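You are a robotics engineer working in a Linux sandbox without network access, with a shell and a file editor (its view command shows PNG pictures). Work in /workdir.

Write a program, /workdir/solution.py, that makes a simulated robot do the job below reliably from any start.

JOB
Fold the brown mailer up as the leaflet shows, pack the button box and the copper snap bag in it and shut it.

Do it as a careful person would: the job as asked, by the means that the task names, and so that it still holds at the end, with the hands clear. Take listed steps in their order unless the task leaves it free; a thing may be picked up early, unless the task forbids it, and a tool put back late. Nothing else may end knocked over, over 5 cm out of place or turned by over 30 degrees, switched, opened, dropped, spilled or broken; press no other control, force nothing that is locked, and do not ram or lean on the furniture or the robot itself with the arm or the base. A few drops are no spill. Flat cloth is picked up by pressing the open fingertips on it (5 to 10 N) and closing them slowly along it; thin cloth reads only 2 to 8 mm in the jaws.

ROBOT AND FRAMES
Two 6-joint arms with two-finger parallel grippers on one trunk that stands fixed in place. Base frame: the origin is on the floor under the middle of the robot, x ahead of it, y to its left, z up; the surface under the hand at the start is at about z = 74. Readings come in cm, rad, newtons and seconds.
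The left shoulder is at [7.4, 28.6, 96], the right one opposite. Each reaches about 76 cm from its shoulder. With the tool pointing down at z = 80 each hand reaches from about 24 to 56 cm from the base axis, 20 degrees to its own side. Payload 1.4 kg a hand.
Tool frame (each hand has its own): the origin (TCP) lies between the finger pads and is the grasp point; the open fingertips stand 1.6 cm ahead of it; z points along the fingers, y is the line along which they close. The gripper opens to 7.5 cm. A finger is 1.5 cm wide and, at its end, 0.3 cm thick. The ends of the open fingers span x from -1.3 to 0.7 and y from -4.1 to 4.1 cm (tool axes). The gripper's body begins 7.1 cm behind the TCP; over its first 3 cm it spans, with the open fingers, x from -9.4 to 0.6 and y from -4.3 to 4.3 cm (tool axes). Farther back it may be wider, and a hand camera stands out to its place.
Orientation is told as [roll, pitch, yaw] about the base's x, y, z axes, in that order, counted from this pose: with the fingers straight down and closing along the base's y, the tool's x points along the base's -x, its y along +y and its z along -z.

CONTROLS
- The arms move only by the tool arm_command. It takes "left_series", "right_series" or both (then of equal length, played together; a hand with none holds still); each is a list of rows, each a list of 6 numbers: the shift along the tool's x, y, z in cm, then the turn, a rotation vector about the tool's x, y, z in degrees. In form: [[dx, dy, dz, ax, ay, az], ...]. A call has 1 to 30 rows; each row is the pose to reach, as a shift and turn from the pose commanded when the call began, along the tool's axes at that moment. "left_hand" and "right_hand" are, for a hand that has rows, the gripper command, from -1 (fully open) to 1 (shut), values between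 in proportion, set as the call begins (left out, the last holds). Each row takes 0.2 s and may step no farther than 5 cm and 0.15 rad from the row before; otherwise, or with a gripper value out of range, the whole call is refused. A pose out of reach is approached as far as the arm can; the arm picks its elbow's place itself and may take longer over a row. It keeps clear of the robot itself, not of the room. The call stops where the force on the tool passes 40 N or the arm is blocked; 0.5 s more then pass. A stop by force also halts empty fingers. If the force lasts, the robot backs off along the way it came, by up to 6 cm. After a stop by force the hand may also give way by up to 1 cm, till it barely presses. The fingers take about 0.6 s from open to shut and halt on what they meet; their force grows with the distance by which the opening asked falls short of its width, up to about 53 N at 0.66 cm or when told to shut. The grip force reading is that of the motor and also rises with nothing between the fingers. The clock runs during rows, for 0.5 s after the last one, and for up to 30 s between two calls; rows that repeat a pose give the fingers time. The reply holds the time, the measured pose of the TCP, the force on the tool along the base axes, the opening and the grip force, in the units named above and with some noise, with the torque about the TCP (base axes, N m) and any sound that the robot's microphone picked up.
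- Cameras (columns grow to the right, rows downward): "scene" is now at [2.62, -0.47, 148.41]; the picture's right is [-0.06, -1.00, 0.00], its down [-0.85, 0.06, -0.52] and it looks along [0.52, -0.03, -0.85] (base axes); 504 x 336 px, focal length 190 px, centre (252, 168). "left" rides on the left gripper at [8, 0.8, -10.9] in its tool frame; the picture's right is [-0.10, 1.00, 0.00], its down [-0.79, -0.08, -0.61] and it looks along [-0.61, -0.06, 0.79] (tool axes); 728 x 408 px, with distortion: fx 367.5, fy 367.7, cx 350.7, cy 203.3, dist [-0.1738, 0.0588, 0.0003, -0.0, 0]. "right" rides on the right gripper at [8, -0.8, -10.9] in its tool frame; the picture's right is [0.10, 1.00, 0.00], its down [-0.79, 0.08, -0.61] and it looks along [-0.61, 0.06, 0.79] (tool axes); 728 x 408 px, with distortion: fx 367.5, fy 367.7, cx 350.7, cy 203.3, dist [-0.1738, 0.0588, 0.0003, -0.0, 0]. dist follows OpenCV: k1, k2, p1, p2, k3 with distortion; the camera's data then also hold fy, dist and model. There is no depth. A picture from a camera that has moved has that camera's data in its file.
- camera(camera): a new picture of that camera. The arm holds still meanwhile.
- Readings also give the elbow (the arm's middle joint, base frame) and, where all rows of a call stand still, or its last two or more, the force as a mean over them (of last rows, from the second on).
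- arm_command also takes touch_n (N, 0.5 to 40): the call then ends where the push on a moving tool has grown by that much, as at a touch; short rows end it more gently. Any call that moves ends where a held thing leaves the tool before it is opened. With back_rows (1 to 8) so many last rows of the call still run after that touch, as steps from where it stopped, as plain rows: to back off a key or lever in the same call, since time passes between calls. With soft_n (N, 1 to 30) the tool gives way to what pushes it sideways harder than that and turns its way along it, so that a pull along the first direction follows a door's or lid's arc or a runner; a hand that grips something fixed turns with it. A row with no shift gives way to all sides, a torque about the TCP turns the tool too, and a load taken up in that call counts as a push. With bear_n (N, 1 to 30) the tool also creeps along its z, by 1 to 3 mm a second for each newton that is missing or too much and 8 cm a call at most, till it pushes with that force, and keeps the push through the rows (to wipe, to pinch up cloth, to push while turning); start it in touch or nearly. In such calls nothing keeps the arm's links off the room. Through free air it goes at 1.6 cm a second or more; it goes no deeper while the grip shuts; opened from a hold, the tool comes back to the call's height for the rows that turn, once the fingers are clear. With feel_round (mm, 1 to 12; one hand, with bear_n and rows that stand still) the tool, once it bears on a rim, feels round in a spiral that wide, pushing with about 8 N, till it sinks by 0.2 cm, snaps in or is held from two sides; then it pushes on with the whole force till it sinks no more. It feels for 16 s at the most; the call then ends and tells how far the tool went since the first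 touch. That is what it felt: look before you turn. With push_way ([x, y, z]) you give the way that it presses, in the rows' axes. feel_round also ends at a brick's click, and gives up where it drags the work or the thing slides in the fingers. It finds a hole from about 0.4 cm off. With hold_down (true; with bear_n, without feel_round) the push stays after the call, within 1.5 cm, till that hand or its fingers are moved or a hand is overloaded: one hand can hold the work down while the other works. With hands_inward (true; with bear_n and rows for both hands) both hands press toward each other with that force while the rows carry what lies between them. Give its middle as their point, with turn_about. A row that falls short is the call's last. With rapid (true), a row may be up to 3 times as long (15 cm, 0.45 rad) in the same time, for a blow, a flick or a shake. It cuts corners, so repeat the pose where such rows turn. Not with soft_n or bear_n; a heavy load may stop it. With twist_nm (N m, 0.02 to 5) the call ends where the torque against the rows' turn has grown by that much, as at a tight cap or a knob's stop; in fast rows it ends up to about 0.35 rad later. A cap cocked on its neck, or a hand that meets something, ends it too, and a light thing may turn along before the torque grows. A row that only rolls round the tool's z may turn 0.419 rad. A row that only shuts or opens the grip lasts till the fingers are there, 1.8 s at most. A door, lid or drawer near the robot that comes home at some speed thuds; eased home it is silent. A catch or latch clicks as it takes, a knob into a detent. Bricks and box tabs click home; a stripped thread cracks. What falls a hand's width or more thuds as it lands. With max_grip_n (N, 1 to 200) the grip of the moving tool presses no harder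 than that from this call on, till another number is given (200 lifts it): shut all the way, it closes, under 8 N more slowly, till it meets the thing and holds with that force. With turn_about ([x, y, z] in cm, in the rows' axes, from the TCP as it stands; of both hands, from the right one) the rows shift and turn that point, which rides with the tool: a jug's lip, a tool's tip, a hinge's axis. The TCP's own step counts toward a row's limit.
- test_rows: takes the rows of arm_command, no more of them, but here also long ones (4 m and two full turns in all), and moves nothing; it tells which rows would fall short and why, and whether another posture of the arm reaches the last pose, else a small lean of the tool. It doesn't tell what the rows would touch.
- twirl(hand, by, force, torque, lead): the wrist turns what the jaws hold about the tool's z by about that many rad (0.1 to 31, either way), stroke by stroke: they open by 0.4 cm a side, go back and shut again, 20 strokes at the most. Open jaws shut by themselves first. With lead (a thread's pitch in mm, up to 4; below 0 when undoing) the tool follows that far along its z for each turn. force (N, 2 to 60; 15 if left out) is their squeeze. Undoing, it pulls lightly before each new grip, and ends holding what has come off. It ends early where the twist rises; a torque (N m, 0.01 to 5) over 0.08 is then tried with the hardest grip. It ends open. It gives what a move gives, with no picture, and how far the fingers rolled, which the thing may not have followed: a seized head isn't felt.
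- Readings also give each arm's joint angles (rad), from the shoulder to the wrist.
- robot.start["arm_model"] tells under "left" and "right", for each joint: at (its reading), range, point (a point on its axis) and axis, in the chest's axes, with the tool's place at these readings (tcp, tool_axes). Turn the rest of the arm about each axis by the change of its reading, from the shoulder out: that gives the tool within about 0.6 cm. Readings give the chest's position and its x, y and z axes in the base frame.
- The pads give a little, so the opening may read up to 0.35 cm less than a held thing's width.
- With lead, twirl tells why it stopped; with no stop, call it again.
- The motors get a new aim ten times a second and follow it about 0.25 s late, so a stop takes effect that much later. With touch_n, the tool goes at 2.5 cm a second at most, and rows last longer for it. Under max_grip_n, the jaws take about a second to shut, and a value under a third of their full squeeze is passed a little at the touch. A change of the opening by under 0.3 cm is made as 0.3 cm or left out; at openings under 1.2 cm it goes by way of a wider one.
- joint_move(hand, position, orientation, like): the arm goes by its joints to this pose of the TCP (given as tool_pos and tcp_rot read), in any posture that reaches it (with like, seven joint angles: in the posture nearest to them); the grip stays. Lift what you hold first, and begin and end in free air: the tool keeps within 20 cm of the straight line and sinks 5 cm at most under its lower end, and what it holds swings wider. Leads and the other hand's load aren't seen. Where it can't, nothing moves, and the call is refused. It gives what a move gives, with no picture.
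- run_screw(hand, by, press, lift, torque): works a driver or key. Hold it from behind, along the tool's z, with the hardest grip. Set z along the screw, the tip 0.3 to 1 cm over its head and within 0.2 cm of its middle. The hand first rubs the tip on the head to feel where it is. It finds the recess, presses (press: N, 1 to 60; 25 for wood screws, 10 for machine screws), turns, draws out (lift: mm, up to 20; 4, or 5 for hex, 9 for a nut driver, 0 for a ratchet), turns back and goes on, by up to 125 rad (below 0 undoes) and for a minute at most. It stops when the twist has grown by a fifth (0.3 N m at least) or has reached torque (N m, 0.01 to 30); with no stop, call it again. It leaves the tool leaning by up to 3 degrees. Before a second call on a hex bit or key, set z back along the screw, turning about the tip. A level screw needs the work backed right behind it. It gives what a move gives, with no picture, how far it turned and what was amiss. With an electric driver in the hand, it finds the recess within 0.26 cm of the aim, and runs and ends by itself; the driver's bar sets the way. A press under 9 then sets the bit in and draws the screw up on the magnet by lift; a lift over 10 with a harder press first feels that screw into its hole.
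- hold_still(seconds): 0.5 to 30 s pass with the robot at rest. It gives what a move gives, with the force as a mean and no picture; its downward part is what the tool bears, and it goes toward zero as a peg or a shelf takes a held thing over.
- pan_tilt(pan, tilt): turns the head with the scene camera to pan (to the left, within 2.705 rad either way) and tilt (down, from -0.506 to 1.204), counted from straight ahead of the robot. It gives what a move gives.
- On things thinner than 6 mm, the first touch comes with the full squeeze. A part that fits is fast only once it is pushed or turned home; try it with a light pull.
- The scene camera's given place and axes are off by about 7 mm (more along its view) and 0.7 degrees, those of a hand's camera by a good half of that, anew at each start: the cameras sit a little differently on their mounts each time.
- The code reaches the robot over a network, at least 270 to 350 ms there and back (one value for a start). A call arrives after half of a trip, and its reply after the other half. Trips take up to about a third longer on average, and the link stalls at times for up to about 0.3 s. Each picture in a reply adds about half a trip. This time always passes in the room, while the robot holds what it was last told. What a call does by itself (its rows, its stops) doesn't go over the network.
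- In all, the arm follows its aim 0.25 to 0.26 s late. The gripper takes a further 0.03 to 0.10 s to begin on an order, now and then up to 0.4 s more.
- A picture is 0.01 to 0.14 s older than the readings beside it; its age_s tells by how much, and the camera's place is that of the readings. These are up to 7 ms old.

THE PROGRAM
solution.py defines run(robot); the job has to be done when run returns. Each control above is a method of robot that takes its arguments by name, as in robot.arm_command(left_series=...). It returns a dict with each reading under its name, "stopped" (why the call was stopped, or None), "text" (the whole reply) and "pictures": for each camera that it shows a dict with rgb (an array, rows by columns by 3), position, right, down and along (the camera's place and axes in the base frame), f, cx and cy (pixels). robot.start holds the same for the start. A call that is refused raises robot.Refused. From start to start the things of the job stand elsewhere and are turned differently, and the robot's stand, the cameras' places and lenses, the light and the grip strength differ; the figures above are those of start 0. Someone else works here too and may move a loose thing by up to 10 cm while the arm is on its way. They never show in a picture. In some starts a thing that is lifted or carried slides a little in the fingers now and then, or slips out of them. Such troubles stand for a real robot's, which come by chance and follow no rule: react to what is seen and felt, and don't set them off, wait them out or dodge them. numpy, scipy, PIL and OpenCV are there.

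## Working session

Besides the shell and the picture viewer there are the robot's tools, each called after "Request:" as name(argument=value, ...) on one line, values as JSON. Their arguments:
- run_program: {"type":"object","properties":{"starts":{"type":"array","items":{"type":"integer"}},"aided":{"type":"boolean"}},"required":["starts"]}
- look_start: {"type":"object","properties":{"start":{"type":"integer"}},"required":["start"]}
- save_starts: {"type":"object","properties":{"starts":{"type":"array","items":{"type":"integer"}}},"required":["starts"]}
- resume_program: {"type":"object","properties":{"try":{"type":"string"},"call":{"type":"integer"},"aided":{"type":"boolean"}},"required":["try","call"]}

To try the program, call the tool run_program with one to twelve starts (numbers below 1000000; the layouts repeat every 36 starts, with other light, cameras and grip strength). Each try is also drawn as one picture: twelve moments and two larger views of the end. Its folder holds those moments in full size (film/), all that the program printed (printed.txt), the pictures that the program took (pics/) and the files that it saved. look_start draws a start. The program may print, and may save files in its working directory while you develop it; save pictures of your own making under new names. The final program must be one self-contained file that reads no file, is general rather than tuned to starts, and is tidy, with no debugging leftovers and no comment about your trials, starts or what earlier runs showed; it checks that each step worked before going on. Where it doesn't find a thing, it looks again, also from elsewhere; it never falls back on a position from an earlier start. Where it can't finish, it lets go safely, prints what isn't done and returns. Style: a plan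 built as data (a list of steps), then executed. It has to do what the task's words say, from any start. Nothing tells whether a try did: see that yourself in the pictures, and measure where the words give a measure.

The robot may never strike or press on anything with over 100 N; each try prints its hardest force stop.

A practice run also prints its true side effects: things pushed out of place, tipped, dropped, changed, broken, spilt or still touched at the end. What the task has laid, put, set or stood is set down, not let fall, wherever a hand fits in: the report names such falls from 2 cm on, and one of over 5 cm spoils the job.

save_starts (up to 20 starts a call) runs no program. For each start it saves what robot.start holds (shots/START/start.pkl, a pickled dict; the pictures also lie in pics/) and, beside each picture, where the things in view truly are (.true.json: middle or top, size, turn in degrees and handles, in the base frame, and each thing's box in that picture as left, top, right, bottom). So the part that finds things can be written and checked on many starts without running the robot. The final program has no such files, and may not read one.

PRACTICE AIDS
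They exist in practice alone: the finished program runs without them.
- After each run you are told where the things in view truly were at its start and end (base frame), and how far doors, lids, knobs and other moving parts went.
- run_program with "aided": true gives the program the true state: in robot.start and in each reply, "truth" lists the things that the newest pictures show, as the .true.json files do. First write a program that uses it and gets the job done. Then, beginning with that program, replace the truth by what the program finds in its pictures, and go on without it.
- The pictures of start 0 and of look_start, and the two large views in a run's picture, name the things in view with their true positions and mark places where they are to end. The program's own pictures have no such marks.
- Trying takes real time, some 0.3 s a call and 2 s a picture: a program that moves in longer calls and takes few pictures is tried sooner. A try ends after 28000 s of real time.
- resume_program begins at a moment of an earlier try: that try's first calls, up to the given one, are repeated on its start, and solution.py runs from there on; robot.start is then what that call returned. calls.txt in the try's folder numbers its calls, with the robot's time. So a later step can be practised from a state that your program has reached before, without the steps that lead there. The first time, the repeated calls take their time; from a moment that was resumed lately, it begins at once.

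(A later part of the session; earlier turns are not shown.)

```bash
cd /workdir; ls; ls runs | tail -20; wc -l src/*.py
```

```text
dev
kin.py
lay.py
lg.sh
mk.sh
pics
runs
shots
solution.py
src
start0
v
x.sh
095_start48
096_start52
097_start36
097_start39
097_start48
097_start52
097_start58
097_start70
098_start36
098_start39
098_start48
098_start52
098_start58
098_start70
099_start52
099_start58
099_start73
099_start74
099_start76
099_start77
  116 src/a_geom.py
  187 src/b_arm.py
   74 src/c_mailer.py
  101 src/d_hands.py
  370 src/e_vision.py
   92 src/f_items.py
  191 src/g_job.py
  114 src/h_place.py
  179 src/i_walls.py
  141 src/j_pack.py
  108 src/k_lid.py
   94 src/l_plan.py
  137 src/z_dev.py
 1904 total
```

```bash
cd /workdir; cat src/a_geom.py src/b_arm.py src/c_mailer.py
```

```text
"""Fold a roll-end mailer from its flat blank, pack two things in it and shut it.

Lengths are in cm, angles in degrees (joint angles in rad), forces in N.  The mailer's frame has its
origin on the table under the middle of the bottom, u along the front wall and v towards the lid.
The arms are soft, so every move is an Aim: a true tool pose and the wrench to be exerted there.
"""
import contextlib
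import itertools
import re
from collections import Counter, namedtuple
from dataclasses import dataclass

import cv2
import numpy as np
from scipy.linalg import block_diag
from scipy.ndimage import distance_transform_edt, gaussian_filter, map_coordinates
from scipy.spatial import cKDTree
from scipy.spatial.transform import Rotation

TABLE = 74.0
HANDS = ('left', 'right')
SIDE = {'left': -1, 'right': 1}
OTHER = {'left': 'right', 'right': 'left'}
X, Y, UP = np.eye(3)


class Trouble(Exception):
    """A move or a check went wrong."""


# ---------------------------------------------------------------------------------------- geometry

def sind(a):
    return np.sin(np.radians(a))


def cosd(a):
    return np.cos(np.radians(a))


def wrap(a):
    return (a + 180) % 360 - 180


def unit(v):
    return np.asarray(v, float) / np.linalg.norm(v)


def cross(a, b):
    return np.array([a[1] * b[2] - a[2] * b[1], a[2] * b[0] - a[0] * b[2], a[0] * b[1] - a[1] * b[0]])


def polar(a):
    return np.array([cosd(a), sind(a)])


def rot(axis, a):
    x, y, z = unit(axis)
    K = np.array([[0, -z, y], [z, 0, -x], [-y, x, 0]])
    return np.eye(3) + sind(a) * K + (1 - cosd(a)) * K @ K


def pose(point, R=np.eye(3)):
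    T = np.eye(4)
    T[:3, :3], T[:3, 3] = R, point
    return T


def on_table(x, y, yaw):
    return pose([x, y, TABLE], rot(UP, yaw))


def about(point, axis, a):
    """Turn by a about a line."""
    R = rot(axis, a)
    return pose(point - R @ point, R)


def inverse(T):
    return pose(-T[:3, :3].T @ T[:3, 3], T[:3, :3].T)


def apply(T, points):
    return np.asarray(points, float) @ T[:3, :3].T + T[:3, 3]


def frame(z, x):
    """Axes with this z and with x as near to the given x as can be."""
    z = unit(z)
    x = unit(x - z * np.dot(x, z))
    return np.column_stack([x, cross(z, x), z])


def twist(v):
    return pose(v[:3], Rotation.from_rotvec(v[3:6], degrees=True).as_matrix())


def untwist(T):
    return np.r_[T[:3, 3], Rotation.from_matrix(T[:3, :3]).as_rotvec(degrees=True)]


def yaw_of(T):
    return np.degrees(np.arctan2(T[1, 0], T[0, 0]))


def inside(polygon, points):
    a, b = polygon[None], np.roll(polygon, -1, 0)[None]
    x, y = points[:, :1], points[:, 1:2]
    crossing = a[..., 0] + (y - a[..., 1]) * (b[..., 0] - a[..., 0]) / (b[..., 1] - a[..., 1] + 1e-12)
    return (((a[..., 1] > y) != (b[..., 1] > y)) & (x < crossing)).sum(1) % 2 == 1


def grid(*axes):
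    return np.stack(np.meshgrid(*axes, indexing='ij'), -1).reshape(-1, len(axes))


# ----------------------------------------------------------------------------------------- the arm

TOOL_DOWN = np.diag([-1., 1., -1.])
UPPER_ARM, FOREARM, ELBOW_BEND, WRIST_LINK = 26.4, 25.224, 0.2402, 7.4
WRIST_TO_TCP = np.array([4.4, 0, 16.63])
FINGERTIP = 1.6
JOINT_RANGE = np.array([[-2.583, 2.583], [-1.536, 2.059], [0.25, 3.054],
                        [-1.536, 1.536], [-1.536, 1.536], [-2.059, 2.059]])
STIFFNESS = np.array([1.3, 1.3, 1.3, 0.19, 0.19, 0.18])     # N m a degree, in the motors' control
SAG = np.array([0, 0.04, 0.03, 0.7, 0.65, 0])               # degrees a N m, unseen by the readings
PLAY = np.array([0.17, 0.04, 0, 0.02, 0.07, 0.05])          # degrees, unseen by the readings
FRICTION = np.array([0.29, 0.82, 0.55, 0.45, 0.38, 0.47])   # degrees by which a moving joint trails


def arm_base(hand):
    return np.array([6., -30. * SIDE[hand], 96.])


def chain(hand, q):
    """Points on the six joint axes, the axes and the tool's pose."""
    ahead = np.array([np.cos(q[0]), np.sin(q[0]), 0])
    across = np.array([-ahead[1], ahead[0], 0])
    upper, fore, link = (np.sin(a) * ahead + np.cos(a) * UP
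                         for a in (q[1], q[1] + q[2] - ELBOW_BEND, q[1] + q[2] + q[3]))
    points = np.cumsum([arm_base(hand), 2 * ahead, UPPER_ARM * upper, FOREARM * fore,
                        WRIST_LINK * link, 0 * UP], axis=0)
    z = link * np.cos(q[4]) + across * np.sin(q[4])
    x0 = cross(across, link)
    x = x0 * np.cos(q[5]) + cross(z, x0) * np.sin(q[5])
    R = np.column_stack([x, cross(z, x), z])
    return points, np.array([UP, across, across, across, -x0, z]), pose(points[4] + R @ WRIST_TO_TCP, R)


def forward(hand, q):
    return chain(hand, q)[2]


def joints_for(hand, T):
    """Joint angles for a tool pose, and by how many degrees they keep from their limits."""
    x, z = T[:3, 0], T[:3, 2]
    wrist = T[:3, 3] - T[:3, :3] @ WRIST_TO_TCP - arm_base(hand)
    yaw = np.arctan2(wrist[1], wrist[0])
    ahead = np.array([np.cos(yaw), np.sin(yaw), 0])
    across = np.array([-ahead[1], ahead[0], 0])
    link = unit(z - across * (z @ across))
    out, up = (wrist - WRIST_LINK * link) @ ahead - 2, (wrist - WRIST_LINK * link)[2]
    span = np.hypot(out, up)
    bend = np.arccos(np.clip((span**2 - UPPER_ARM**2 - FOREARM**2) / (2 * UPPER_ARM * FOREARM), -1, 1))
    shoulder = np.arctan2(out, up) - np.arctan2(FOREARM * np.sin(bend), UPPER_ARM + FOREARM * np.cos(bend))
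    pitch = np.arctan2(link @ ahead, link[2]) % (2 * np.pi) - shoulder - bend - ELBOW_BEND
    x0 = cross(across, link)
    q = np.array([yaw, shoulder, bend + ELBOW_BEND, pitch, np.arcsin(np.clip(z @ across, -1, 1)),
                  np.arctan2(cross(x0, x) @ z, x0 @ x)])
    margin = np.degrees(np.minimum(q - JOINT_RANGE[:, 0], JOINT_RANGE[:, 1] - q)).min()
    return q, min(margin, 8 * (UPPER_ARM + FOREARM - span))


def joint_torques(hand, q, wrench):
    """N m at the joints for a wrench (N, N cm) at the TCP."""
    points, axes, T = chain(hand, q)
    return (np.cross(axes, T[:3, 3] - points) @ wrench[:3] + axes @ wrench[3:]) / 100


def weight_torques(hand, q):
    points, axes, T = chain(hand, q)
    middles = np.array([points[0], points[1:3].mean(0), points[2:4].mean(0), points[3:5].mean(0),
                        points[4], apply(T, [-3, 0, -10])])
    masses = np.array([0, 1.2, 1.0, 0.4, 0.4, 0.8])
    beyond = np.cumsum(masses[::-1])[::-1, None]
    levers = np.cumsum((masses[:, None] * middles)[::-1], axis=0)[::-1] - beyond * points
    return 0.0981 * (levers[:, 0] * axes[:, 1] - levers[:, 1] * axes[:, 0])


def true_pose(hand, q, way, errors):
    """Where the tool truly is at these readings; errors: six joint offsets and a twist of the stand."""
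    bent = q + np.radians(errors[:6] + SAG * weight_torques(hand, q) - PLAY * way)
    return pose([35, 0, TABLE]) @ twist(errors[6:12]) @ pose([-35, 0, -TABLE]) @ forward(hand, bent)


def joint_path(hand, start, end, step):
    a, b = joints_for(hand, start)[0], joints_for(hand, end)[0]
    count = int(np.abs(b - a).max() / step) + 1
    return [forward(hand, a + (b - a) * k / count) for k in range(1, count)] + [end]


def rod(a, b, radius, rings):
    a, b = np.asarray(a, float), np.asarray(b, float)
    R = frame(b - a, np.eye(3)[np.abs(b - a).argmin()])
    ring = radius * polar(np.arange(0, 360, 36)).T @ R[:, :2].T
    return np.vstack([a + (b - a) * t + ring for t in np.linspace(0, 1, rings)])


FINGER = np.array([(x, y, FINGERTIP - d) for d in np.linspace(0, 8.1, 8)
                   for x in np.linspace(0.7, -0.65 - 0.87 * d, 2 + int(d / 1.5))
                   for y in (0, np.interp(d, [0, 4.5, 7.5], [0.3, 1.2, 2.5]))])
RAIL = grid(np.linspace(-9.4, 0.6, 6), np.linspace(-4.3, 4.3, 5), [-7.1, -9.3])
GRIPPER_MOTOR = rod([-4.4, 0, -10], [-4.4, 0, -19.5], 3, 5)
CAMERA_ARM = np.vstack([rod([-1, 0, -12.6], [7, 0, -12.4], 0.7, 4), rod([8, 0, -11], [9.4, 0, -12.9], 1.8, 2)])
TOOL_CORNERS = np.array([(x, s * y, z) for s in (1, -1) for x, y, z in
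                         ((0, 4, 1.6), (0.7, 6.2, -6), (-7.5, 6.2, -6), (-9.4, 4.3, -8), (10.5, 2.6, -11.5))])


def arm_parts(hand, T, gap):
    """Points on the skin of an arm: one array for each convex part, the two fingers first."""
    points, axes, _ = chain(hand, joints_for(hand, T)[0])
    tool = [(FINGER + [0, gap / 2, 0]) * [1, s, 1] for s in (1, -1)]
    tool += [RAIL, GRIPPER_MOTOR, CAMERA_ARM - [0, 0.8 * SIDE[hand], 0]]
    return [apply(T, part) for part in tool] + [
        rod(points[4] + 4 * axes[4], points[4] + 9.5 * axes[4], 3, 3),
        rod(points[3] - 3.5 * axes[3], points[3] + 3.5 * axes[3], 3.2, 3),
        rod(points[3], points[2], 3.5, 8), rod(points[2], points[1], 4.5, 4)]


def arm_points(hand, T, gap):
    return np.vstack(arm_parts(hand, T, gap))


def reach_margin(hand, T):
    """How far, in degrees or the like, a pose keeps from the joints' limits and from the trunk."""
    corners, wrist = apply(T, TOOL_CORNERS), apply(T, -WRIST_TO_TCP)
    trunk = min(np.maximum(corners[:, 0] - 16.7, corners[:, 2] - 87).min(), wrist[0] - 21)
    return min(joints_for(hand, T)[1], 5 * trunk)


class Aim:
    """A true tool pose, and the wrench (N, N cm about the TCP) that the tool is to exert there."""
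    __array_ufunc__ = None

    def __init__(self, T, wrench=np.zeros(6)):
        self.T, self.wrench = T, wrench

    def __rmatmul__(self, M):
        return Aim(M @ self.T, (self.wrench.reshape(2, 3) @ M[:3, :3].T).ravel())

    def back(self, distance):
        """The same pose drawn back along the fingers, in free air."""
        return Aim(self.T @ pose([0, 0, -distance]))

    def up(self, height):
        return Aim(pose(height * UP) @ self.T)

    def steps_to(self, end, shift, turn):
        move = untwist(inverse(self.T) @ end.T)
        length = np.linalg.norm(move[:3]) + np.linalg.norm(end.wrench[:3] - self.wrench[:3]) / 4
        return max(1, int(np.ceil(max(length / shift, np.linalg.norm(move[3:]) / turn) - 1e-6)))

    def towards(self, end, count):
        move = untwist(inverse(self.T) @ end.T)
        return [Aim(self.T @ twist(move * k), self.wrench * (1 - k) + end.wrench * k)
                for k in np.arange(1, count + 1) / count]


def in_step(starts, paths, shift, turn):
    """Short steps along the hands' paths, as many for one hand as for the other."""
    steps = {hand: [starts[hand]] for hand in paths}
    for k in range(max(map(len, paths.values()))):
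        ends = {hand: path[min(k, len(path) - 1)] for hand, path in paths.items()}
        count = max(steps[hand][-1].steps_to(end, shift, turn) for hand, end in ends.items())
        for hand, end in ends.items():
            steps[hand] += steps[hand][-1].towards(end, count)
    return {hand: path[1:] for hand, path in steps.items()}


def tip_aim(point, z, x, offset=0., force=(0, 0, 0)):
    """Aim that brings the fingertip which lies at offset along the tool's y to a point."""
    R = frame(z, x)
    lever = R @ [0, offset, FINGERTIP]
    return Aim(pose(point - lever, R), np.r_[force, cross(lever, force)])


def tip_on(point, z, x, force=(0, 0, 0)):
    """Aim that sets the lowest corner of the shut fingers on a level surface."""
    R = frame(z, x)
    return tip_aim(point + UP * (0.65 * abs(R[2, 0]) + 0.17 * abs(R[2, 1])), z, x, 0, force)


def sighting(hand, target, lean, pitch, roll, distance, ray=(-0.445, 0)):
    """Aim from which a hand's camera sees a point along a ray: by default just past the fingertips."""
    R = rot(X, SIDE[hand] * lean) @ rot(Y, -pitch) @ TOOL_DOWN @ rot(UP, SIDE[hand] * roll)
    return Aim(pose(target - R @ (distance * unit([ray[0], SIDE[hand] * ray[1], 1]) + [8, 0, -10.9]), R))


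PARKED = {hand: Aim(pose([27, -38 * s, 97], rot(UP, -20 * s) @ rot(Y, -20) @ TOOL_DOWN))
          for hand, s in SIDE.items()}
RAISED = {hand: Aim(pose([30, -58 * s, 112], rot(UP, -50 * s) @ rot(Y, -50) @ TOOL_DOWN)) for hand, s in SIDE.items()}


# -------------------------------------------------------------------------------------- the mailer

CARD = 0.3
HALF_LENGTH, HALF_WIDTH = 8.83, 5.17
FRONT_EDGE, LID_CREASE, TUCK_CREASE, TUCK_EDGE = 11.21, 11.27, 21.2, 26.75
EAR_CREASE, WING_CREASE = 8.47, 7.73
LID_HINGE = np.array([0, 5.2, 6.25])
LID_DEPTH = TUCK_CREASE - LID_CREASE


def arc(u, v, radius, start, end):
    return [tuple([u, v] + radius * polar(a)) for a in np.linspace(start, end, 5)]


def make_panels():
    """Name: parent, a point on the crease, the way across the crease, outline on the flat blank."""
    panels = {
        'bottom': (None, (0, 0), (0, 1), [(-8.83, -5.17), (8.83, -5.17), (8.83, 5.17), (-8.83, 5.17)]),
        'front': ('bottom', (0, -5.17), (0, -1), [(-8.5, -5.17), (-8.5, -11.21), *arc(0, -11.21, 1.12, 180, 0),
                                                  (8.5, -11.21), (8.5, -5.17)]),
        'back': ('bottom', (0, 5.17), (0, 1), [(-8.5, 5.17), (8.5, 5.17), (8.5, 11.3), (-8.5, 11.3)]),
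        'lid': ('back', (0, 11.27), (0, 1), [(-7.73, 11.27), (7.73, 11.27), (7.73, 21.2), (-7.73, 21.2)]),
        'tuck': ('lid', (0, 21.2), (0, 1), [(7.29, 21.2), *arc(5.09, 24.55, 2.2, 0, 90),
                                            *arc(-5.09, 24.55, 2.2, 90, 180), (-7.29, 21.2)])}
    paired = {
        'outer': ('bottom', [(8.83, -5.33), (14.93, -5.33), (14.93, 5.33), (8.83, 5.33)]),
        'top': ('outer', [(14.93, -5.33), (15.6, -5.33), (15.6, 5.33), (14.93, 5.33)]),
        'inner': ('top', [(15.6, -4.94), (21.59, -4.65), (21.59, 4.65), (15.6, 4.94)]),
        'back ear': ('back', [(8.47, 5.6), (12.9, 5.6), (13.25, 5.95), (13.25, 9.6), (10.7, 11.02), (8.47, 11.19)]),
        'front ear': ('front', [(8.47, -11.09), (10.7, -10.94), (13.23, -9.5), (13.23, -5.92), (12.9, -5.57),
                                (8.47, -5.57)]),
        'wing': ('lid', [(7.73, 11.6), (8.7, 11.8), (9.6, 12.15), (10.5, 12.8), (11.3, 13.6), (12.2, 14.77),
                         (12.95, 16.0), (12.95, 18.97), (7.73, 20.83)])}
    for hand, s in SIDE.items():
        for name, (parent, outline) in paired.items():
            parent = f'{hand} {parent}' if parent in paired else parent
            panels[f'{hand} {name}'] = (parent, (s * outline[0][0], 0), (s, 0), [(s * u, v) for u, v in outline][::s])
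    return panels


PANELS = make_panels()
NAMES = list(PANELS)
PARENT = [-1] + [NAMES.index(PANELS[name][0]) for name in NAMES[1:]]
CARRIES = np.linalg.inv(np.eye(len(NAMES)) - np.equal.outer(range(len(NAMES)), PARENT)) > 0.5
CREASE_POINT = np.array([[*p[1], 0.] for p in PANELS.values()])
CREASE_AXIS = np.array([[p[2][1], -p[2][0], 0.] for p in PANELS.values()])
OUTLINES = [np.array(p[3]) for p in PANELS.values()]


def panel_frames(folds):
    """Frames that take points of the flat blank to the folded mailer; folds: name -> angle."""
    frames = [pose([0, 0, CARD / 2])]
    for i in range(1, len(NAMES)):
        frames.append(frames[PARENT[i]] @ about(CREASE_POINT[i], CREASE_AXIS[i], folds.get(NAMES[i], 0)))
    return np.array(frames)


def place_points(frames, owners, points):
    return np.einsum('nij,nj->ni', frames[owners, :3, :3], points) + frames[owners, :3, 3]


def make_skin():
    points = grid(np.arange(-21.5, 22, 0.6), np.arange(-11.1, 27, 0.6), [0.])
    found = [np.flatnonzero(inside(outline, points)) for outline in OUTLINES]
    return np.repeat(np.arange(len(NAMES)), [len(k) for k in found]), points[np.concatenate(found)]


SKIN_OWNER, SKIN = make_skin()


def mailer_points(M, folds):
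    return apply(M, place_points(panel_frames(folds), SKIN_OWNER, SKIN))
```

```bash
cd /workdir; cat src/d_hands.py src/e_vision.py
```

```text
# --------------------------------------------------------------------------------------- the hands

class Hands:
    """Leads the two tools along Aims, given what is known of the errors in their readings."""

    def __init__(self, robot):
        self.robot, self.reply, self.clicks, self.adrift = robot, robot.start, 0, set()
        self.errors = {hand: np.zeros(12) for hand in HANDS}
        self.way = {hand: np.zeros(6) for hand in HANDS}
        self.command = {hand: self.read(hand) for hand in HANDS}
        self.goal = {hand: Aim(self.true(hand)) for hand in HANDS}

    def call(self, control, **arguments):
        try:
            reply = getattr(self.robot, control)(**arguments)
        except self.robot.Refused as refusal:
            raise Trouble(f'{control} was refused: {refusal}')
        if 'left_tool_pos' in reply:
            self.reply = reply
        self.clicks += 'click' in reply['text']
        return reply

    def wait(self, seconds):
        self.call('hold_still', seconds=seconds)

    def gap(self, hand):
        return self.reply[f'{hand}_finger_gap']

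    def read(self, hand):
        R = Rotation.from_euler('xyz', self.reply[f'{hand}_tcp_rot']).as_matrix() @ TOOL_DOWN
        return pose(self.reply[f'{hand}_tool_pos'], R)

    def true(self, hand):
        q = joints_for(hand, self.read(hand))[0]
        lag = np.degrees(joints_for(hand, self.command[hand])[0] - q)
        load = STIFFNESS * (lag - np.clip(lag, -FRICTION, FRICTION))
        return true_pose(hand, q - np.radians(SAG * load), self.way[hand], self.errors[hand])

    def joints(self, hand, aim):
        """Joint angles to ask for, so that the tool comes to the aim and exerts its wrench."""
        T = aim.T
        for _ in range(3):
            T = T @ inverse(true_pose(hand, joints_for(hand, T)[0], 0, self.errors[hand])) @ aim.T
        q = joints_for(hand, T)[0]
        return q + np.radians((1 / STIFFNESS + SAG) * joint_torques(hand, q, aim.wrench))

    def swing_to(self, hand, T):
        """Go by the robot's own joint move, which needs no knowledge of the last command."""
        turn = Rotation.from_matrix(T[:3, :3] @ TOOL_DOWN).as_euler('xyz')
        self.call('joint_move', hand=hand, position=T[:3, 3].tolist(), orientation=turn.tolist())
        self.command[hand] = T
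        self.goal[hand] = Aim(self.true(hand))
        self.adrift.discard(hand)

    def move(self, paths, gaps=None, shift=1.5, turn=5.7, **options):
        """Go through the Aims of one hand or both; False if a held thing left the tool on the way."""
        commands = {}
        for hand, aims in in_step(self.goal, paths, shift, turn).items():
            last, commands[hand] = self.joints(hand, self.goal[hand]), []
            for aim in aims:
                q = self.joints(hand, aim)
                self.way[hand], last = np.clip(self.way[hand] + np.degrees(q - last) / 0.15, -1, 1), q
                q = np.clip(q + np.radians((FRICTION + PLAY) * self.way[hand]), *(JOINT_RANGE + [0.01, -0.01]).T)
                commands[hand].append(Aim(forward(hand, q)))
            self.goal[hand] = aims[-1]
        options.update({f'{hand}_hand': float(np.clip(1 - gap / 3.75, -1, 1)) for hand, gap in (gaps or {}).items()})
        stop = self.play(commands, options)
        if stop:
            self.goal = {hand: Aim(self.true(hand)) for hand in HANDS}
        if stop and 'held thing' not in stop:
            raise Trouble(stop)
        return not stop

    def play(self, rows, options):
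        """Send commanded poses, and go on after a jolt or two; gives the reason if it had to stop."""
        jolts = 0
        while any(rows.values()):
            rows = in_step({hand: Aim(T) for hand, T in self.command.items()}, rows, 4.9, 8.5)
            series = {f'{hand}_series': [untwist(inverse(self.command[hand]) @ row.T).tolist() for row in path[:30]]
                      for hand, path in rows.items()}
            reply = self.call('arm_command', **series, **options)
            stop = reply['stopped']
            self.adrift |= {hand for hand in rows if f'{hand} hand out of reach' in reply['text']}
            if not stop:
                self.command.update({hand: path[:30][-1].T for hand, path in rows.items()})
                rows = {hand: path[30:] for hand, path in rows.items()}
                if max(map(float, re.findall(r'short by ([\d.]+) cm', reply['text'])), default=0) > 2.5:
                    self.command.update({hand: self.read(hand) for hand in self.adrift})
                    return 'a pose was out of reach'
                continue
            row, jolts = re.search(r'row (\d+)', stop), jolts + 1
            rows = {hand: rows[hand][int(row[1]) - 1:] if row and hand in rows else [Aim(T)]
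                    for hand, T in self.command.items()}
            self.command = {hand: self.read(hand) for hand in HANDS}
            if jolts > 2 or not row or 'force' not in stop:
                return stop
            back = in_step({hand: Aim(T) for hand, T in self.command.items()},
                           {hand: path[:1] for hand, path in rows.items()}, 1.2, 3)
            rows = {hand: back[hand] + path[1:] for hand, path in rows.items()}


# ---------------------------------------------------------------------------------------- pictures

def make_marks():
    """Points along the panels' edges and round the two slots: owner, point, way out of the card."""
    slots = [np.array([(8 * s, -1.1), (8 * s, 1.1), (8.41 * s, 1.1), (8.41 * s, -1.1)][::s]) for s in (1, -1)]
    owners, points, outward = [], [], []
    for owner, loop in [*enumerate(OUTLINES), *((0, slot) for slot in slots)]:
        for a, b in zip(loop, np.roll(loop, -1, 0)):
            count = max(1, round(np.linalg.norm(b - a) / 0.5))
            owners += [owner] * count
            points += [[*(a + (b - a) * (k + 0.5) / count), 0] for k in range(count)]
            outward += [cross([*unit(b - a), 0], UP)] * count
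    return np.array(owners), np.array(points), np.array(outward)


MARK_OWNER, MARKS, MARK_OUT = make_marks()
CORNER_OWNER = np.repeat(np.arange(len(NAMES)), [len(outline) for outline in OUTLINES])
CORNERS = np.pad(np.vstack(OUTLINES), [(0, 0), (0, 1)])
MARK_IN_SLOT = (MARK_OWNER == 0) & (np.abs(MARKS[:, :2]) < [8.6, 2]).all(1)


def first_panel(frames, eye, points):
    """The panel that the ray to each point meets first (-1: none), and at what share of the way."""
    found, share = np.full(len(points), -1), np.full(len(points), np.inf)
    for i, F in enumerate(frames):
        start, rays = (eye - F[:3, 3]) @ F[:3, :3], (points - eye) @ F[:3, :3]
        t = (np.sign(start[2]) * CARD / 2 - start[2]) / (rays[:, 2] + 1e-12)
        hits = start[:2] + t[:, None] * rays[:, :2]
        k = np.flatnonzero((t > 0) & (t < share) & (hits > OUTLINES[i].min(0)).all(1)
                           & (hits < OUTLINES[i].max(0)).all(1))
        k = k[inside(OUTLINES[i], hits[k])]
        found[k], share[k] = i, t[k]
    return found, share


def camera_pose(picture):
    return pose(picture['position'], frame(picture['along'], np.asarray(picture['right'])))


class Sheet:
    """A level grid over the table, on which pictures are laid out as if seen from above."""

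    def __init__(self, middle, half, scale, height=0.):
        self.corner, self.scale, self.z = np.asarray(middle[:2]) - half, scale, TABLE + height
        self.shape = tuple((2 * scale * np.broadcast_to(half, 2)).astype(int) + 1)
        self.points = self.at(grid(*map(np.arange, self.shape)))

    def at(self, cells):
        return np.c_[self.corner + np.atleast_2d(cells) / self.scale, np.full(len(np.atleast_2d(cells)), self.z)]


class View:
    """A picture.  Hue, the log of green over red, is low on the table, higher on card, highest on grey.

    Of the two tones, which shade hardly changes, one is higher on wood than on card, the other on grey.
    """

    def __init__(self, camera, picture):
        self.camera, self.given = camera, camera_pose(picture)
        self.focal = np.array([picture['f'], picture.get('fy', picture['f'])])
        self.centre, self.distortion = np.array([picture['cx'], picture['cy']]), picture.get('dist', (0, 0))
        rgb = picture['rgb'].astype(np.float32) + 5
        red, green, blue = np.moveaxis(rgb, 2, 0)
        red[:] = np.where(red > 254, np.maximum(red, green * (green / blue)**0.65), red)    # mend burnt-out red
        rgb = gaussian_filter(rgb, (0.7, 0.7, 0))
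        soft = np.log(gaussian_filter(rgb, (0.8, 0.8, 0)))
        self.light, self.hue, self.blue = np.log(rgb[..., 1]), soft[..., 1] - soft[..., 0], soft[..., 2] - soft[..., 0]
        self.free = np.pad(np.ones(np.array(self.hue.shape) - 4, np.float32), 2)
        self.tones = np.stack([self.blue - 3.2 * self.hue + 0.09 * soft[..., 1], self.hue - 0.06 * soft[..., 1]])
        self.C, self.table_hue, self.card = self.given, None, None

    def project(self, points):
        seen = (points - self.C[:3, 3]) @ self.C[:3, :3]
        flat = seen[:, :2] / np.maximum(seen[:, 2:], 0.01)
        flat /= np.maximum(1, np.linalg.norm(flat, axis=1, keepdims=True) / 2)
        r2 = (flat**2).sum(1, keepdims=True)
        return flat * (1 + self.distortion[0] * r2 + self.distortion[1] * r2**2) * self.focal + self.centre

    @staticmethod
    def sample(image, pixels):
        return map_coordinates(image, [pixels[..., 1], pixels[..., 0]], order=1)

    def hide(self, parts, rim):
        """Leave out what these convex parts cover, and a rim of so many pixels."""
        for part in parts:
            part = part[(part - self.C[:3, 3]) @ self.C[:3, 2] > 2]
            if len(part) > 2:
                hull = cv2.convexHull(self.project(part).astype(np.int32))
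                cv2.fillConvexPoly(self.free, hull, 0)
                cv2.polylines(self.free, [hull], True, 0, 2 * rim + 1)

    def lay(self, sheet, *images):
        pixels = self.project(sheet.points)
        return [self.sample(image, pixels).reshape(sheet.shape) for image in images]

    def learn_colours(self, middle):
        """Split the brown round a point into table and card; gives the table's hue and the card's tones."""
        hue, blue, free, *tones = self.lay(Sheet(middle, 30, 2), self.hue, self.blue, self.free, *self.tones)
        brown = (free > 0.5) & (blue < -0.25) & (hue > -0.55) & (hue < -0.06)
        if brown.sum() < 200:
            raise Trouble('the table is not in view')
        table, card = np.percentile(hue[brown], [10, 90])
        for _ in range(4):
            table, card = (np.median(hue[brown & (s * (hue - (table + card) / 2) >= 0)]) for s in (-1, 1))
        return table, np.array([np.median(tone[brown & (np.abs(hue - card) < 0.02)]) for tone in tones])

    def use_colours(self, table_hue, card_tones):
        """Mark the card with 1, other things with -1 and the arms with 0.

        Upright card in the shade is lit by the table and takes its tone, but it is much darker.
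        """
        wood, grey = self.tones - card_tones[:, None, None]
        table = (wood > 0.15) & (grey < 0) & (self.free > 0.5)
        dark = np.median(self.light[table] if table.any() else 0) - 0.55 - gaussian_filter(self.light, 0.8)
        self.table_hue = table_hue
        self.card = np.clip(np.minimum(np.maximum(0.12 - np.abs(wood), dark / 3), 0.07 - grey) / 0.04, -1, 1) * self.free

    def cover(self, frames):
        """By how many square cm the card within the mailer's outline outweighs other things."""
        corners = (self.project(place_points(frames, CORNER_OWNER, CORNERS)) * 16).astype(np.int32)
        mask = np.zeros(self.card.shape, np.uint8)
        for i in range(len(NAMES)):
            cv2.fillPoly(mask, [corners[CORNER_OWNER == i]], 1, shift=4)
        scale = np.linalg.norm(frames[0, :3, 3] - self.C[:3, 3]) / self.focal[0]
        return cv2.mean(self.card, mask)[0] * cv2.countNonZero(mask) * scale**2

    def seek(self, M, reach, turns, pull=0.):
        """The pose near M at which the flat blank's outline covers most card."""
        small, large = Sheet(M[:3, 3], 30, 2), Sheet(M[:3, 3], 30 + reach, 2)
        card, shifts = self.lay(large, self.card)[0], Sheet([0, 0], reach, 2).points * [1, 1, 0]
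        options = []
        for turn in turns:
            turned, shape = M @ pose(0 * UP, rot(UP, turn)), np.zeros(small.shape, np.float32)
            corners = (apply(turned, CORNERS)[:, :2] - small.corner)[:, ::-1] * small.scale * 16
            for i in range(len(NAMES)):
                cv2.fillPoly(shape, [corners[CORNER_OWNER == i].astype(np.int32)], 1, shift=4)
            scores = cv2.matchTemplate(card, shape, cv2.TM_CCORR).ravel() - pull * ((shifts**2).sum(1) + turn**2 / 9)
            options.append((scores.max(), pose(shifts[scores.argmax()]) @ turned))
        return max(options, key=lambda option: option[0])[1]

    def edges(self, frames, among=slice(None)):
        """The marks that should show: owner, point, pixel, normal in the picture, whether card is behind."""
        eye = self.C[:3, 3]
        facing = np.einsum('ij,ij->i', frames[:, :3, 2], eye - frames[:, :3, 3])
        k = np.arange(len(MARKS))[among]
        local = MARKS[k] + np.outer(np.sign(facing[MARK_OWNER[k]]), UP) * CARD / 2
        points = place_points(frames, MARK_OWNER[k], local)
        pixels = self.project(points)
        ok = (self.sample(self.free, pixels) > 0.5) & (
            np.abs(facing[MARK_OWNER[k]]) > 0.17 * np.linalg.norm(points - eye, axis=1))
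        k, local, points, pixels = k[ok], local[ok], points[ok], pixels[ok]
        owners = MARK_OWNER[k]
        out, up = np.einsum('nij,nj->ni', frames[owners, :3, :3], MARK_OUT[k]), frames[owners, :3, 2]
        along = self.project(points + 0.05 * np.cross(up, out)) - pixels
        normals = along[:, ::-1] * [1, -1] / np.linalg.norm(along, axis=1, keepdims=True)
        spread = ((self.project(points + 0.05 * out) - pixels) * normals).sum(1, keepdims=True) / 0.05
        normals *= np.sign(spread)
        aside = out * np.clip(2.5 / np.abs(spread), 0.2, 2)
        front = first_panel(frames, eye, points - aside)[0]
        behind, share = first_panel(frames, eye, points + aside)
        alike = np.abs(np.einsum('ij,ij->i', up, frames[behind, :3, 2])) > 0.9
        ok = (front == owners) & (first_panel(frames, eye, points - 0.1 * out)[0] == owners) & np.where(
            MARK_IN_SLOT[k], np.abs(spread[:, 0]) > 7, (behind < 0) | ((share > 0.97) & ~alike))
        return owners[ok], local[ok], pixels[ok], normals[ok], ((behind >= 0) & ~MARK_IN_SLOT[k])[ok]

    def contrast(self, pixels, normals, on_card):
        """How much like an edge of the card the picture is at these pixels."""
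        step = self.sample(self.light, pixels - normals) - self.sample(self.light, pixels + normals)
        inner, outer = (self.sample(self.card, pixels + k * normals) for k in (-2.5, 2.5))
        tint = np.abs(self.sample(self.tones[0], pixels - normals) - self.sample(self.tones[0], pixels + normals))
        ok = (inner > -0.5) & (on_card | (outer < inner - 0.3))
        return ok * (self.sample(self.free, pixels) > 0.5) * (np.abs(step) + np.where(on_card, 0, tint))

    def match(self, frames, reach):
        """Marks with an edge within reach (cm): owner, point, pixel of the edge, normal, reach in pixels."""
        owners, local, pixels, normals, on_card = self.edges(frames)
        distance = np.linalg.norm(place_points(frames, owners, local) - self.C[:3, 3], axis=1)
        span = np.maximum(reach * self.focal[0] / distance, 2)
        ticks = np.linspace(-1, 1, 2 * int(span.max(initial=2) * 1.5) + 1)
        offsets = span[:, None] * ticks
        contrast = self.contrast(pixels[:, None] + offsets[..., None] * normals[:, None], normals[:, None],
                                 on_card[:, None])
        before, here, after = contrast[:, :-2], contrast[:, 1:-1], contrast[:, 2:]
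        worth = np.minimum(here, 0.2) * (here >= before) * (here >= after) * (1 - ticks[1:-1]**2 / 2)
        k = np.arange(len(owners)), worth.argmax(1)
        between = (before[k] - after[k]) / (before[k] - 2 * here[k] + after[k] - 1e-9) / 2
        offset = offsets[:, 1:-1][k] + np.clip(between, -0.5, 0.5) * span * (ticks[1] - ticks[0])
        ok = worth[k] > 0.03
        self.found, self.expected = ok.sum(), len(ok)
        return owners[ok], local[ok], (pixels + offset[:, None] * normals)[ok], normals[ok], span[ok]


# -------------------------------------------------------------------------- the state of the world

ERRORS = {'left': slice(0, 18), 'right': slice(18, 36), 'scene': slice(36, 42)}
STAND, FOLDS, KNOWN = slice(42, 45), slice(45, 61), 61
FOLD = dict(zip(NAMES[1:], range(FOLDS.start, FOLDS.stop)))
ROLLED = 75     # a side wall springs back from this angle unless it has clicked home
LOCKED = {hand: [FOLD[name] for name in FOLD if name in ('front', 'back') or hand in name and 'wing' not in name]
          for hand in HANDS}
MADE_OUT = 0.6      # the share of the mailer's edges that a fit has to find
ARM_SPREAD = [1, 1, 1, 2, 2, 2, 0.8, 0.5, 0.4, 0.4, 0.8, 0.6, 0.25, 0.25, 0.6, 0.2, 0.2, 0.2]
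SCENE_SPREAD = [0.7, 0.7, 1.2, 0.7, 0.7, 0.7]
JITTER = np.array([0.06, 0.06, 0.06, 0.12, 0.12, 0.12])


def state_frames(state):
    return on_table(*state[STAND]) @ panel_frames(dict(zip(NAMES[1:], state[FOLDS])))


class Eyes:
    """Fits the mailer's pose and folds, and the errors of the arms and cameras, to pictures."""

    def __init__(self, hands):
        pictures = hands.robot.start['pictures']
        self.hands = hands
        self.mounts = {hand: inverse(hands.read(hand)) @ camera_pose(pictures[hand]) for hand in HANDS}
        self.forget()

    def forget(self):
        self.state, self.colours = np.zeros(KNOWN), {}
        self.spread = np.diag(np.square(2 * ARM_SPREAD + SCENE_SPREAD + [1] * 19))

    def place(self, view, errors):
        if view.camera == 'scene':
            return view.given @ twist(errors)
        mount = self.mounts[view.camera]
        q = joints_for(view.camera, view.given @ inverse(mount))[0]
        return true_pose(view.camera, q, view.way, errors) @ mount @ twist(errors[12:])

    def take(self, camera):
        view = View(camera, self.hands.call('camera', camera=camera)['pictures'][camera])
        view.way, view.C = self.hands.way.get(camera), None
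        view.C = self.place(view, self.state[ERRORS[camera]])
        for hand in HANDS:
            parts = arm_parts(hand, self.hands.true(hand), self.hands.gap(hand))
            view.hide(parts[:3] if hand == camera else parts, 3 if camera == 'scene' else 12)
        if camera in self.colours:
            view.use_colours(*self.colours[camera])
        return view

    def misfit(self, view, state, jitter, matches):
        """Distances of the marks from their edges, and their derivatives by the state and by the jitter."""
        owners, local, pixels, normals, _ = matches
        errors, frames = state[ERRORS[view.camera]], state_frames(state)
        C = self.place(view, errors)
        view.C = C @ twist(jitter)
        points = place_points(frames, owners, local)
        here = view.project(points)
        slope = np.column_stack([((view.project(points + 1e-3 * e) - here) * normals).sum(1) / 1e-3 for e in (X, Y, UP)])
        turning = lambda centre: np.radians(np.cross(points - centre, slope))
        by_jitter = -np.c_[slope @ C[:3, :3], turning(C[:3, 3]) @ C[:3, :3]]
        by_state = np.zeros((len(points), KNOWN))
        by_state[:, ERRORS[view.camera]] = by_jitter @ np.column_stack(
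            [untwist(inverse(C) @ self.place(view, errors + 1e-3 * e)) / 1e-3 for e in np.eye(len(errors))])
        by_state[:, STAND] = np.c_[slope[:, :2], turning(frames[0, :3, 3])[:, 2]]
        for i, F in enumerate(frames[1:], 1):
            by_state[:, FOLDS.start + i - 1] = CARRIES[i, owners] * (
                turning(apply(F, CREASE_POINT[i])) @ F[:3, :3] @ CREASE_AXIS[i])
        return ((here - pixels) * normals).sum(1), by_state, by_jitter

    def fit(self, views, state, spread, reaches, hints=()):
        """The likeliest state, with its spread; hints are first matches for each view."""
        mean = np.r_[state, np.zeros(6 * len(views))]
        known = block_diag(np.linalg.inv(spread), *[np.diag(JITTER**-2)] * len(views))
        x, jitters = mean.copy(), [slice(KNOWN + 6 * k, KNOWN + 6 * k + 6) for k in range(len(views))]
        for reach in [None] * bool(hints) + list(reaches):
            matches = [view.match(state_frames(x), reach) for view in views] if reach else hints
            for _ in range(2):
                curve, slope = known.copy(), known @ (x - mean)
                for view, jitter, match in zip(views, jitters, matches):
                    J = np.zeros((len(match[0]), len(x)))
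                    distance, J[:, :KNOWN], J[:, jitter] = self.misfit(view, x, x[jitter], match)
                    weight = 1 / (1 + (3 * distance / match[-1])**2) / 1.5**2
                    curve += J.T @ (weight[:, None] * J)
                    slope += J.T @ (weight * distance)
                x = x - np.linalg.solve(curve, slope)
            for view, jitter in zip(views, jitters):
                view.C = self.place(view, x[ERRORS[view.camera]]) @ twist(x[jitter])
        return x[:KNOWN], np.linalg.inv(curve)[:KNOWN, :KNOWN]

    def find_blank(self, view):
        """Begin with the flat blank, wherever it lies in the head's view; False if it is not made out."""
        view.use_colours(*view.learn_colours([45, 0]))
        M = view.seek(on_table(45, 0, 0), 30, range(0, 360, 6))
        self.state[STAND] = *M[:2, 3], yaw_of(M)
        self.spread[STAND, STAND], self.spread[FOLDS, FOLDS] = np.diag([9, 9, 36]), 0.01 * np.eye(len(NAMES) - 1)
        return self.calibrate(view)

    def calibrate(self, view):
        """Learn from one view of the flat blank; False if its edges were not made out."""
        M = on_table(*self.state[STAND])
        colours = self.colours.get(view.camera) or view.learn_colours(apply(M, [0, 6, 0]))
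        view.use_colours(*colours)
        seeming = view.seek(M, 9, range(-12, 13, 2), pull=1)
        owners, local, pixels, normals, _ = view.edges(seeming @ panel_frames({}))
        hint = owners, local, pixels, normals, np.full(len(owners), 200)
        state, spread = self.fit([view], self.state, self.spread, (1.6, 1, 0.6, 0.35, 0.2), [hint])
        if view.found < max(50, 0.55 * view.expected):
            return False
        self.state, self.spread = state, spread
        self.colours[view.camera] = colours
        for hand in HANDS:
            self.hands.errors[hand] = state[ERRORS[hand]]
            self.hands.goal[hand] = Aim(self.hands.true(hand))
        return True

    @staticmethod
    def search(views, guess, reach, turn):
        """The guess, moved to where the mailer's points fall on most card in all views."""
        points = place_points(panel_frames(dict(zip(NAMES[1:], guess[FOLDS]))), SKIN_OWNER[::17], SKIN[::17])
        shifts = grid(*[np.arange(-reach, reach + 1, 1.5)] * 2, [0])
        options = []
        for stand in guess[STAND] + np.outer(range(-turn, turn + 1, 6), UP):
            cloud = (apply(on_table(*stand), points) + shifts[:, None]).reshape(-1, 3)
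            scores = sum(view.sample(view.card, view.project(cloud)).reshape(len(shifts), -1).mean(1) for view in views)
            options.append((scores.max(), *(stand + shifts[scores.argmax()])))
        return np.r_[guess[:STAND.start], max(options)[1:], guess[FOLDS]]

    @staticmethod
    def climb(views, guess, ranges):
        """From a guess, the pose and folds at which the mailer's outline covers most card in all views."""
        def worth(state):
            frames = state_frames(state)
            return sum(view.cover(frames) for view in views) - 0.15 * np.abs(state - guess)[FOLDS].sum()

        state = guess
        for size in (1, 0.4):
            scans = [(i, state[i] + size * step * np.arange(-2, 3))
                     for i, step in enumerate((0.5, 0.5, 1.5), STAND.start)]
            scans += [(i, np.arange(*span, 8) if size == 1 else np.clip(state[i] + np.arange(-9, 10, 3), *span))
                      for i, span in ranges.items()]
            for i, values in scans:
                state = max([state] + [np.where(np.arange(KNOWN) == i, value, state) for value in values], key=worth)
        return state

    def refine(self, views, state, loose):
        """Fit the edges, leaving the errors as they are known; gives the fit's worth, its share of edges found, and the state."""
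        doubts, state = np.where(np.isin(range(KNOWN), list(loose)), 5, 2.), state.copy()
        for hand in HANDS:
            doubts[FOLD[f'{hand} top']] = 0.01
            if state[FOLD[f'{hand} outer']] > ROLLED:
                state[LOCKED[hand]], doubts[LOCKED[hand]] = 89.5, 0.01
        spread = block_diag(self.spread[:STAND.start, :STAND.start], np.diag(doubts[STAND.start:]**2))
        cameras = [view.C for view in views]
        fitted = self.fit(views, state, spread, (1, 0.6, 0.35, 0.25))[0]
        cover = sum(view.cover(state_frames(fitted)) for view in views)
        found, expected = np.sum([(view.found, view.expected) for view in views], axis=0)
        for view, C in zip(views, cameras):
            view.C = C
        return cover + found - 0.7 * expected, found / max(expected, 1), np.r_[state[:STAND.start], fitted[STAND.start:]]

    def track(self, views, changes):
        """Follow the mailer; changes: name of a fold -> the angle it should have now.  False if it is not made out."""
        hoped, ranges = self.state.copy(), {}
        for name, angle in changes.items():
            i = FOLD[name]
            hoped[i], ranges[i] = angle, (min(angle - 10, self.state[i] - 10, 0), max(angle, self.state[i]) + 25)
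        guesses = [hoped, self.state][:1 + bool(changes)]
        fits = [self.refine(views, hoped, ranges)]
        for reach, turn, loose in ((10.5, 24, ranges), (21, 180, dict.fromkeys(FOLD.values(), (-10, 130)))):
            starts = guesses + [self.search(views, guess, reach, turn) for guess in guesses]
            fits += [self.refine(views, self.climb(views, start, loose), loose) for start in starts]
            _, share, state = max(fits, key=lambda fit: fit[0])
            if share > MADE_OUT:
                self.state = state
                return True
        return False
```

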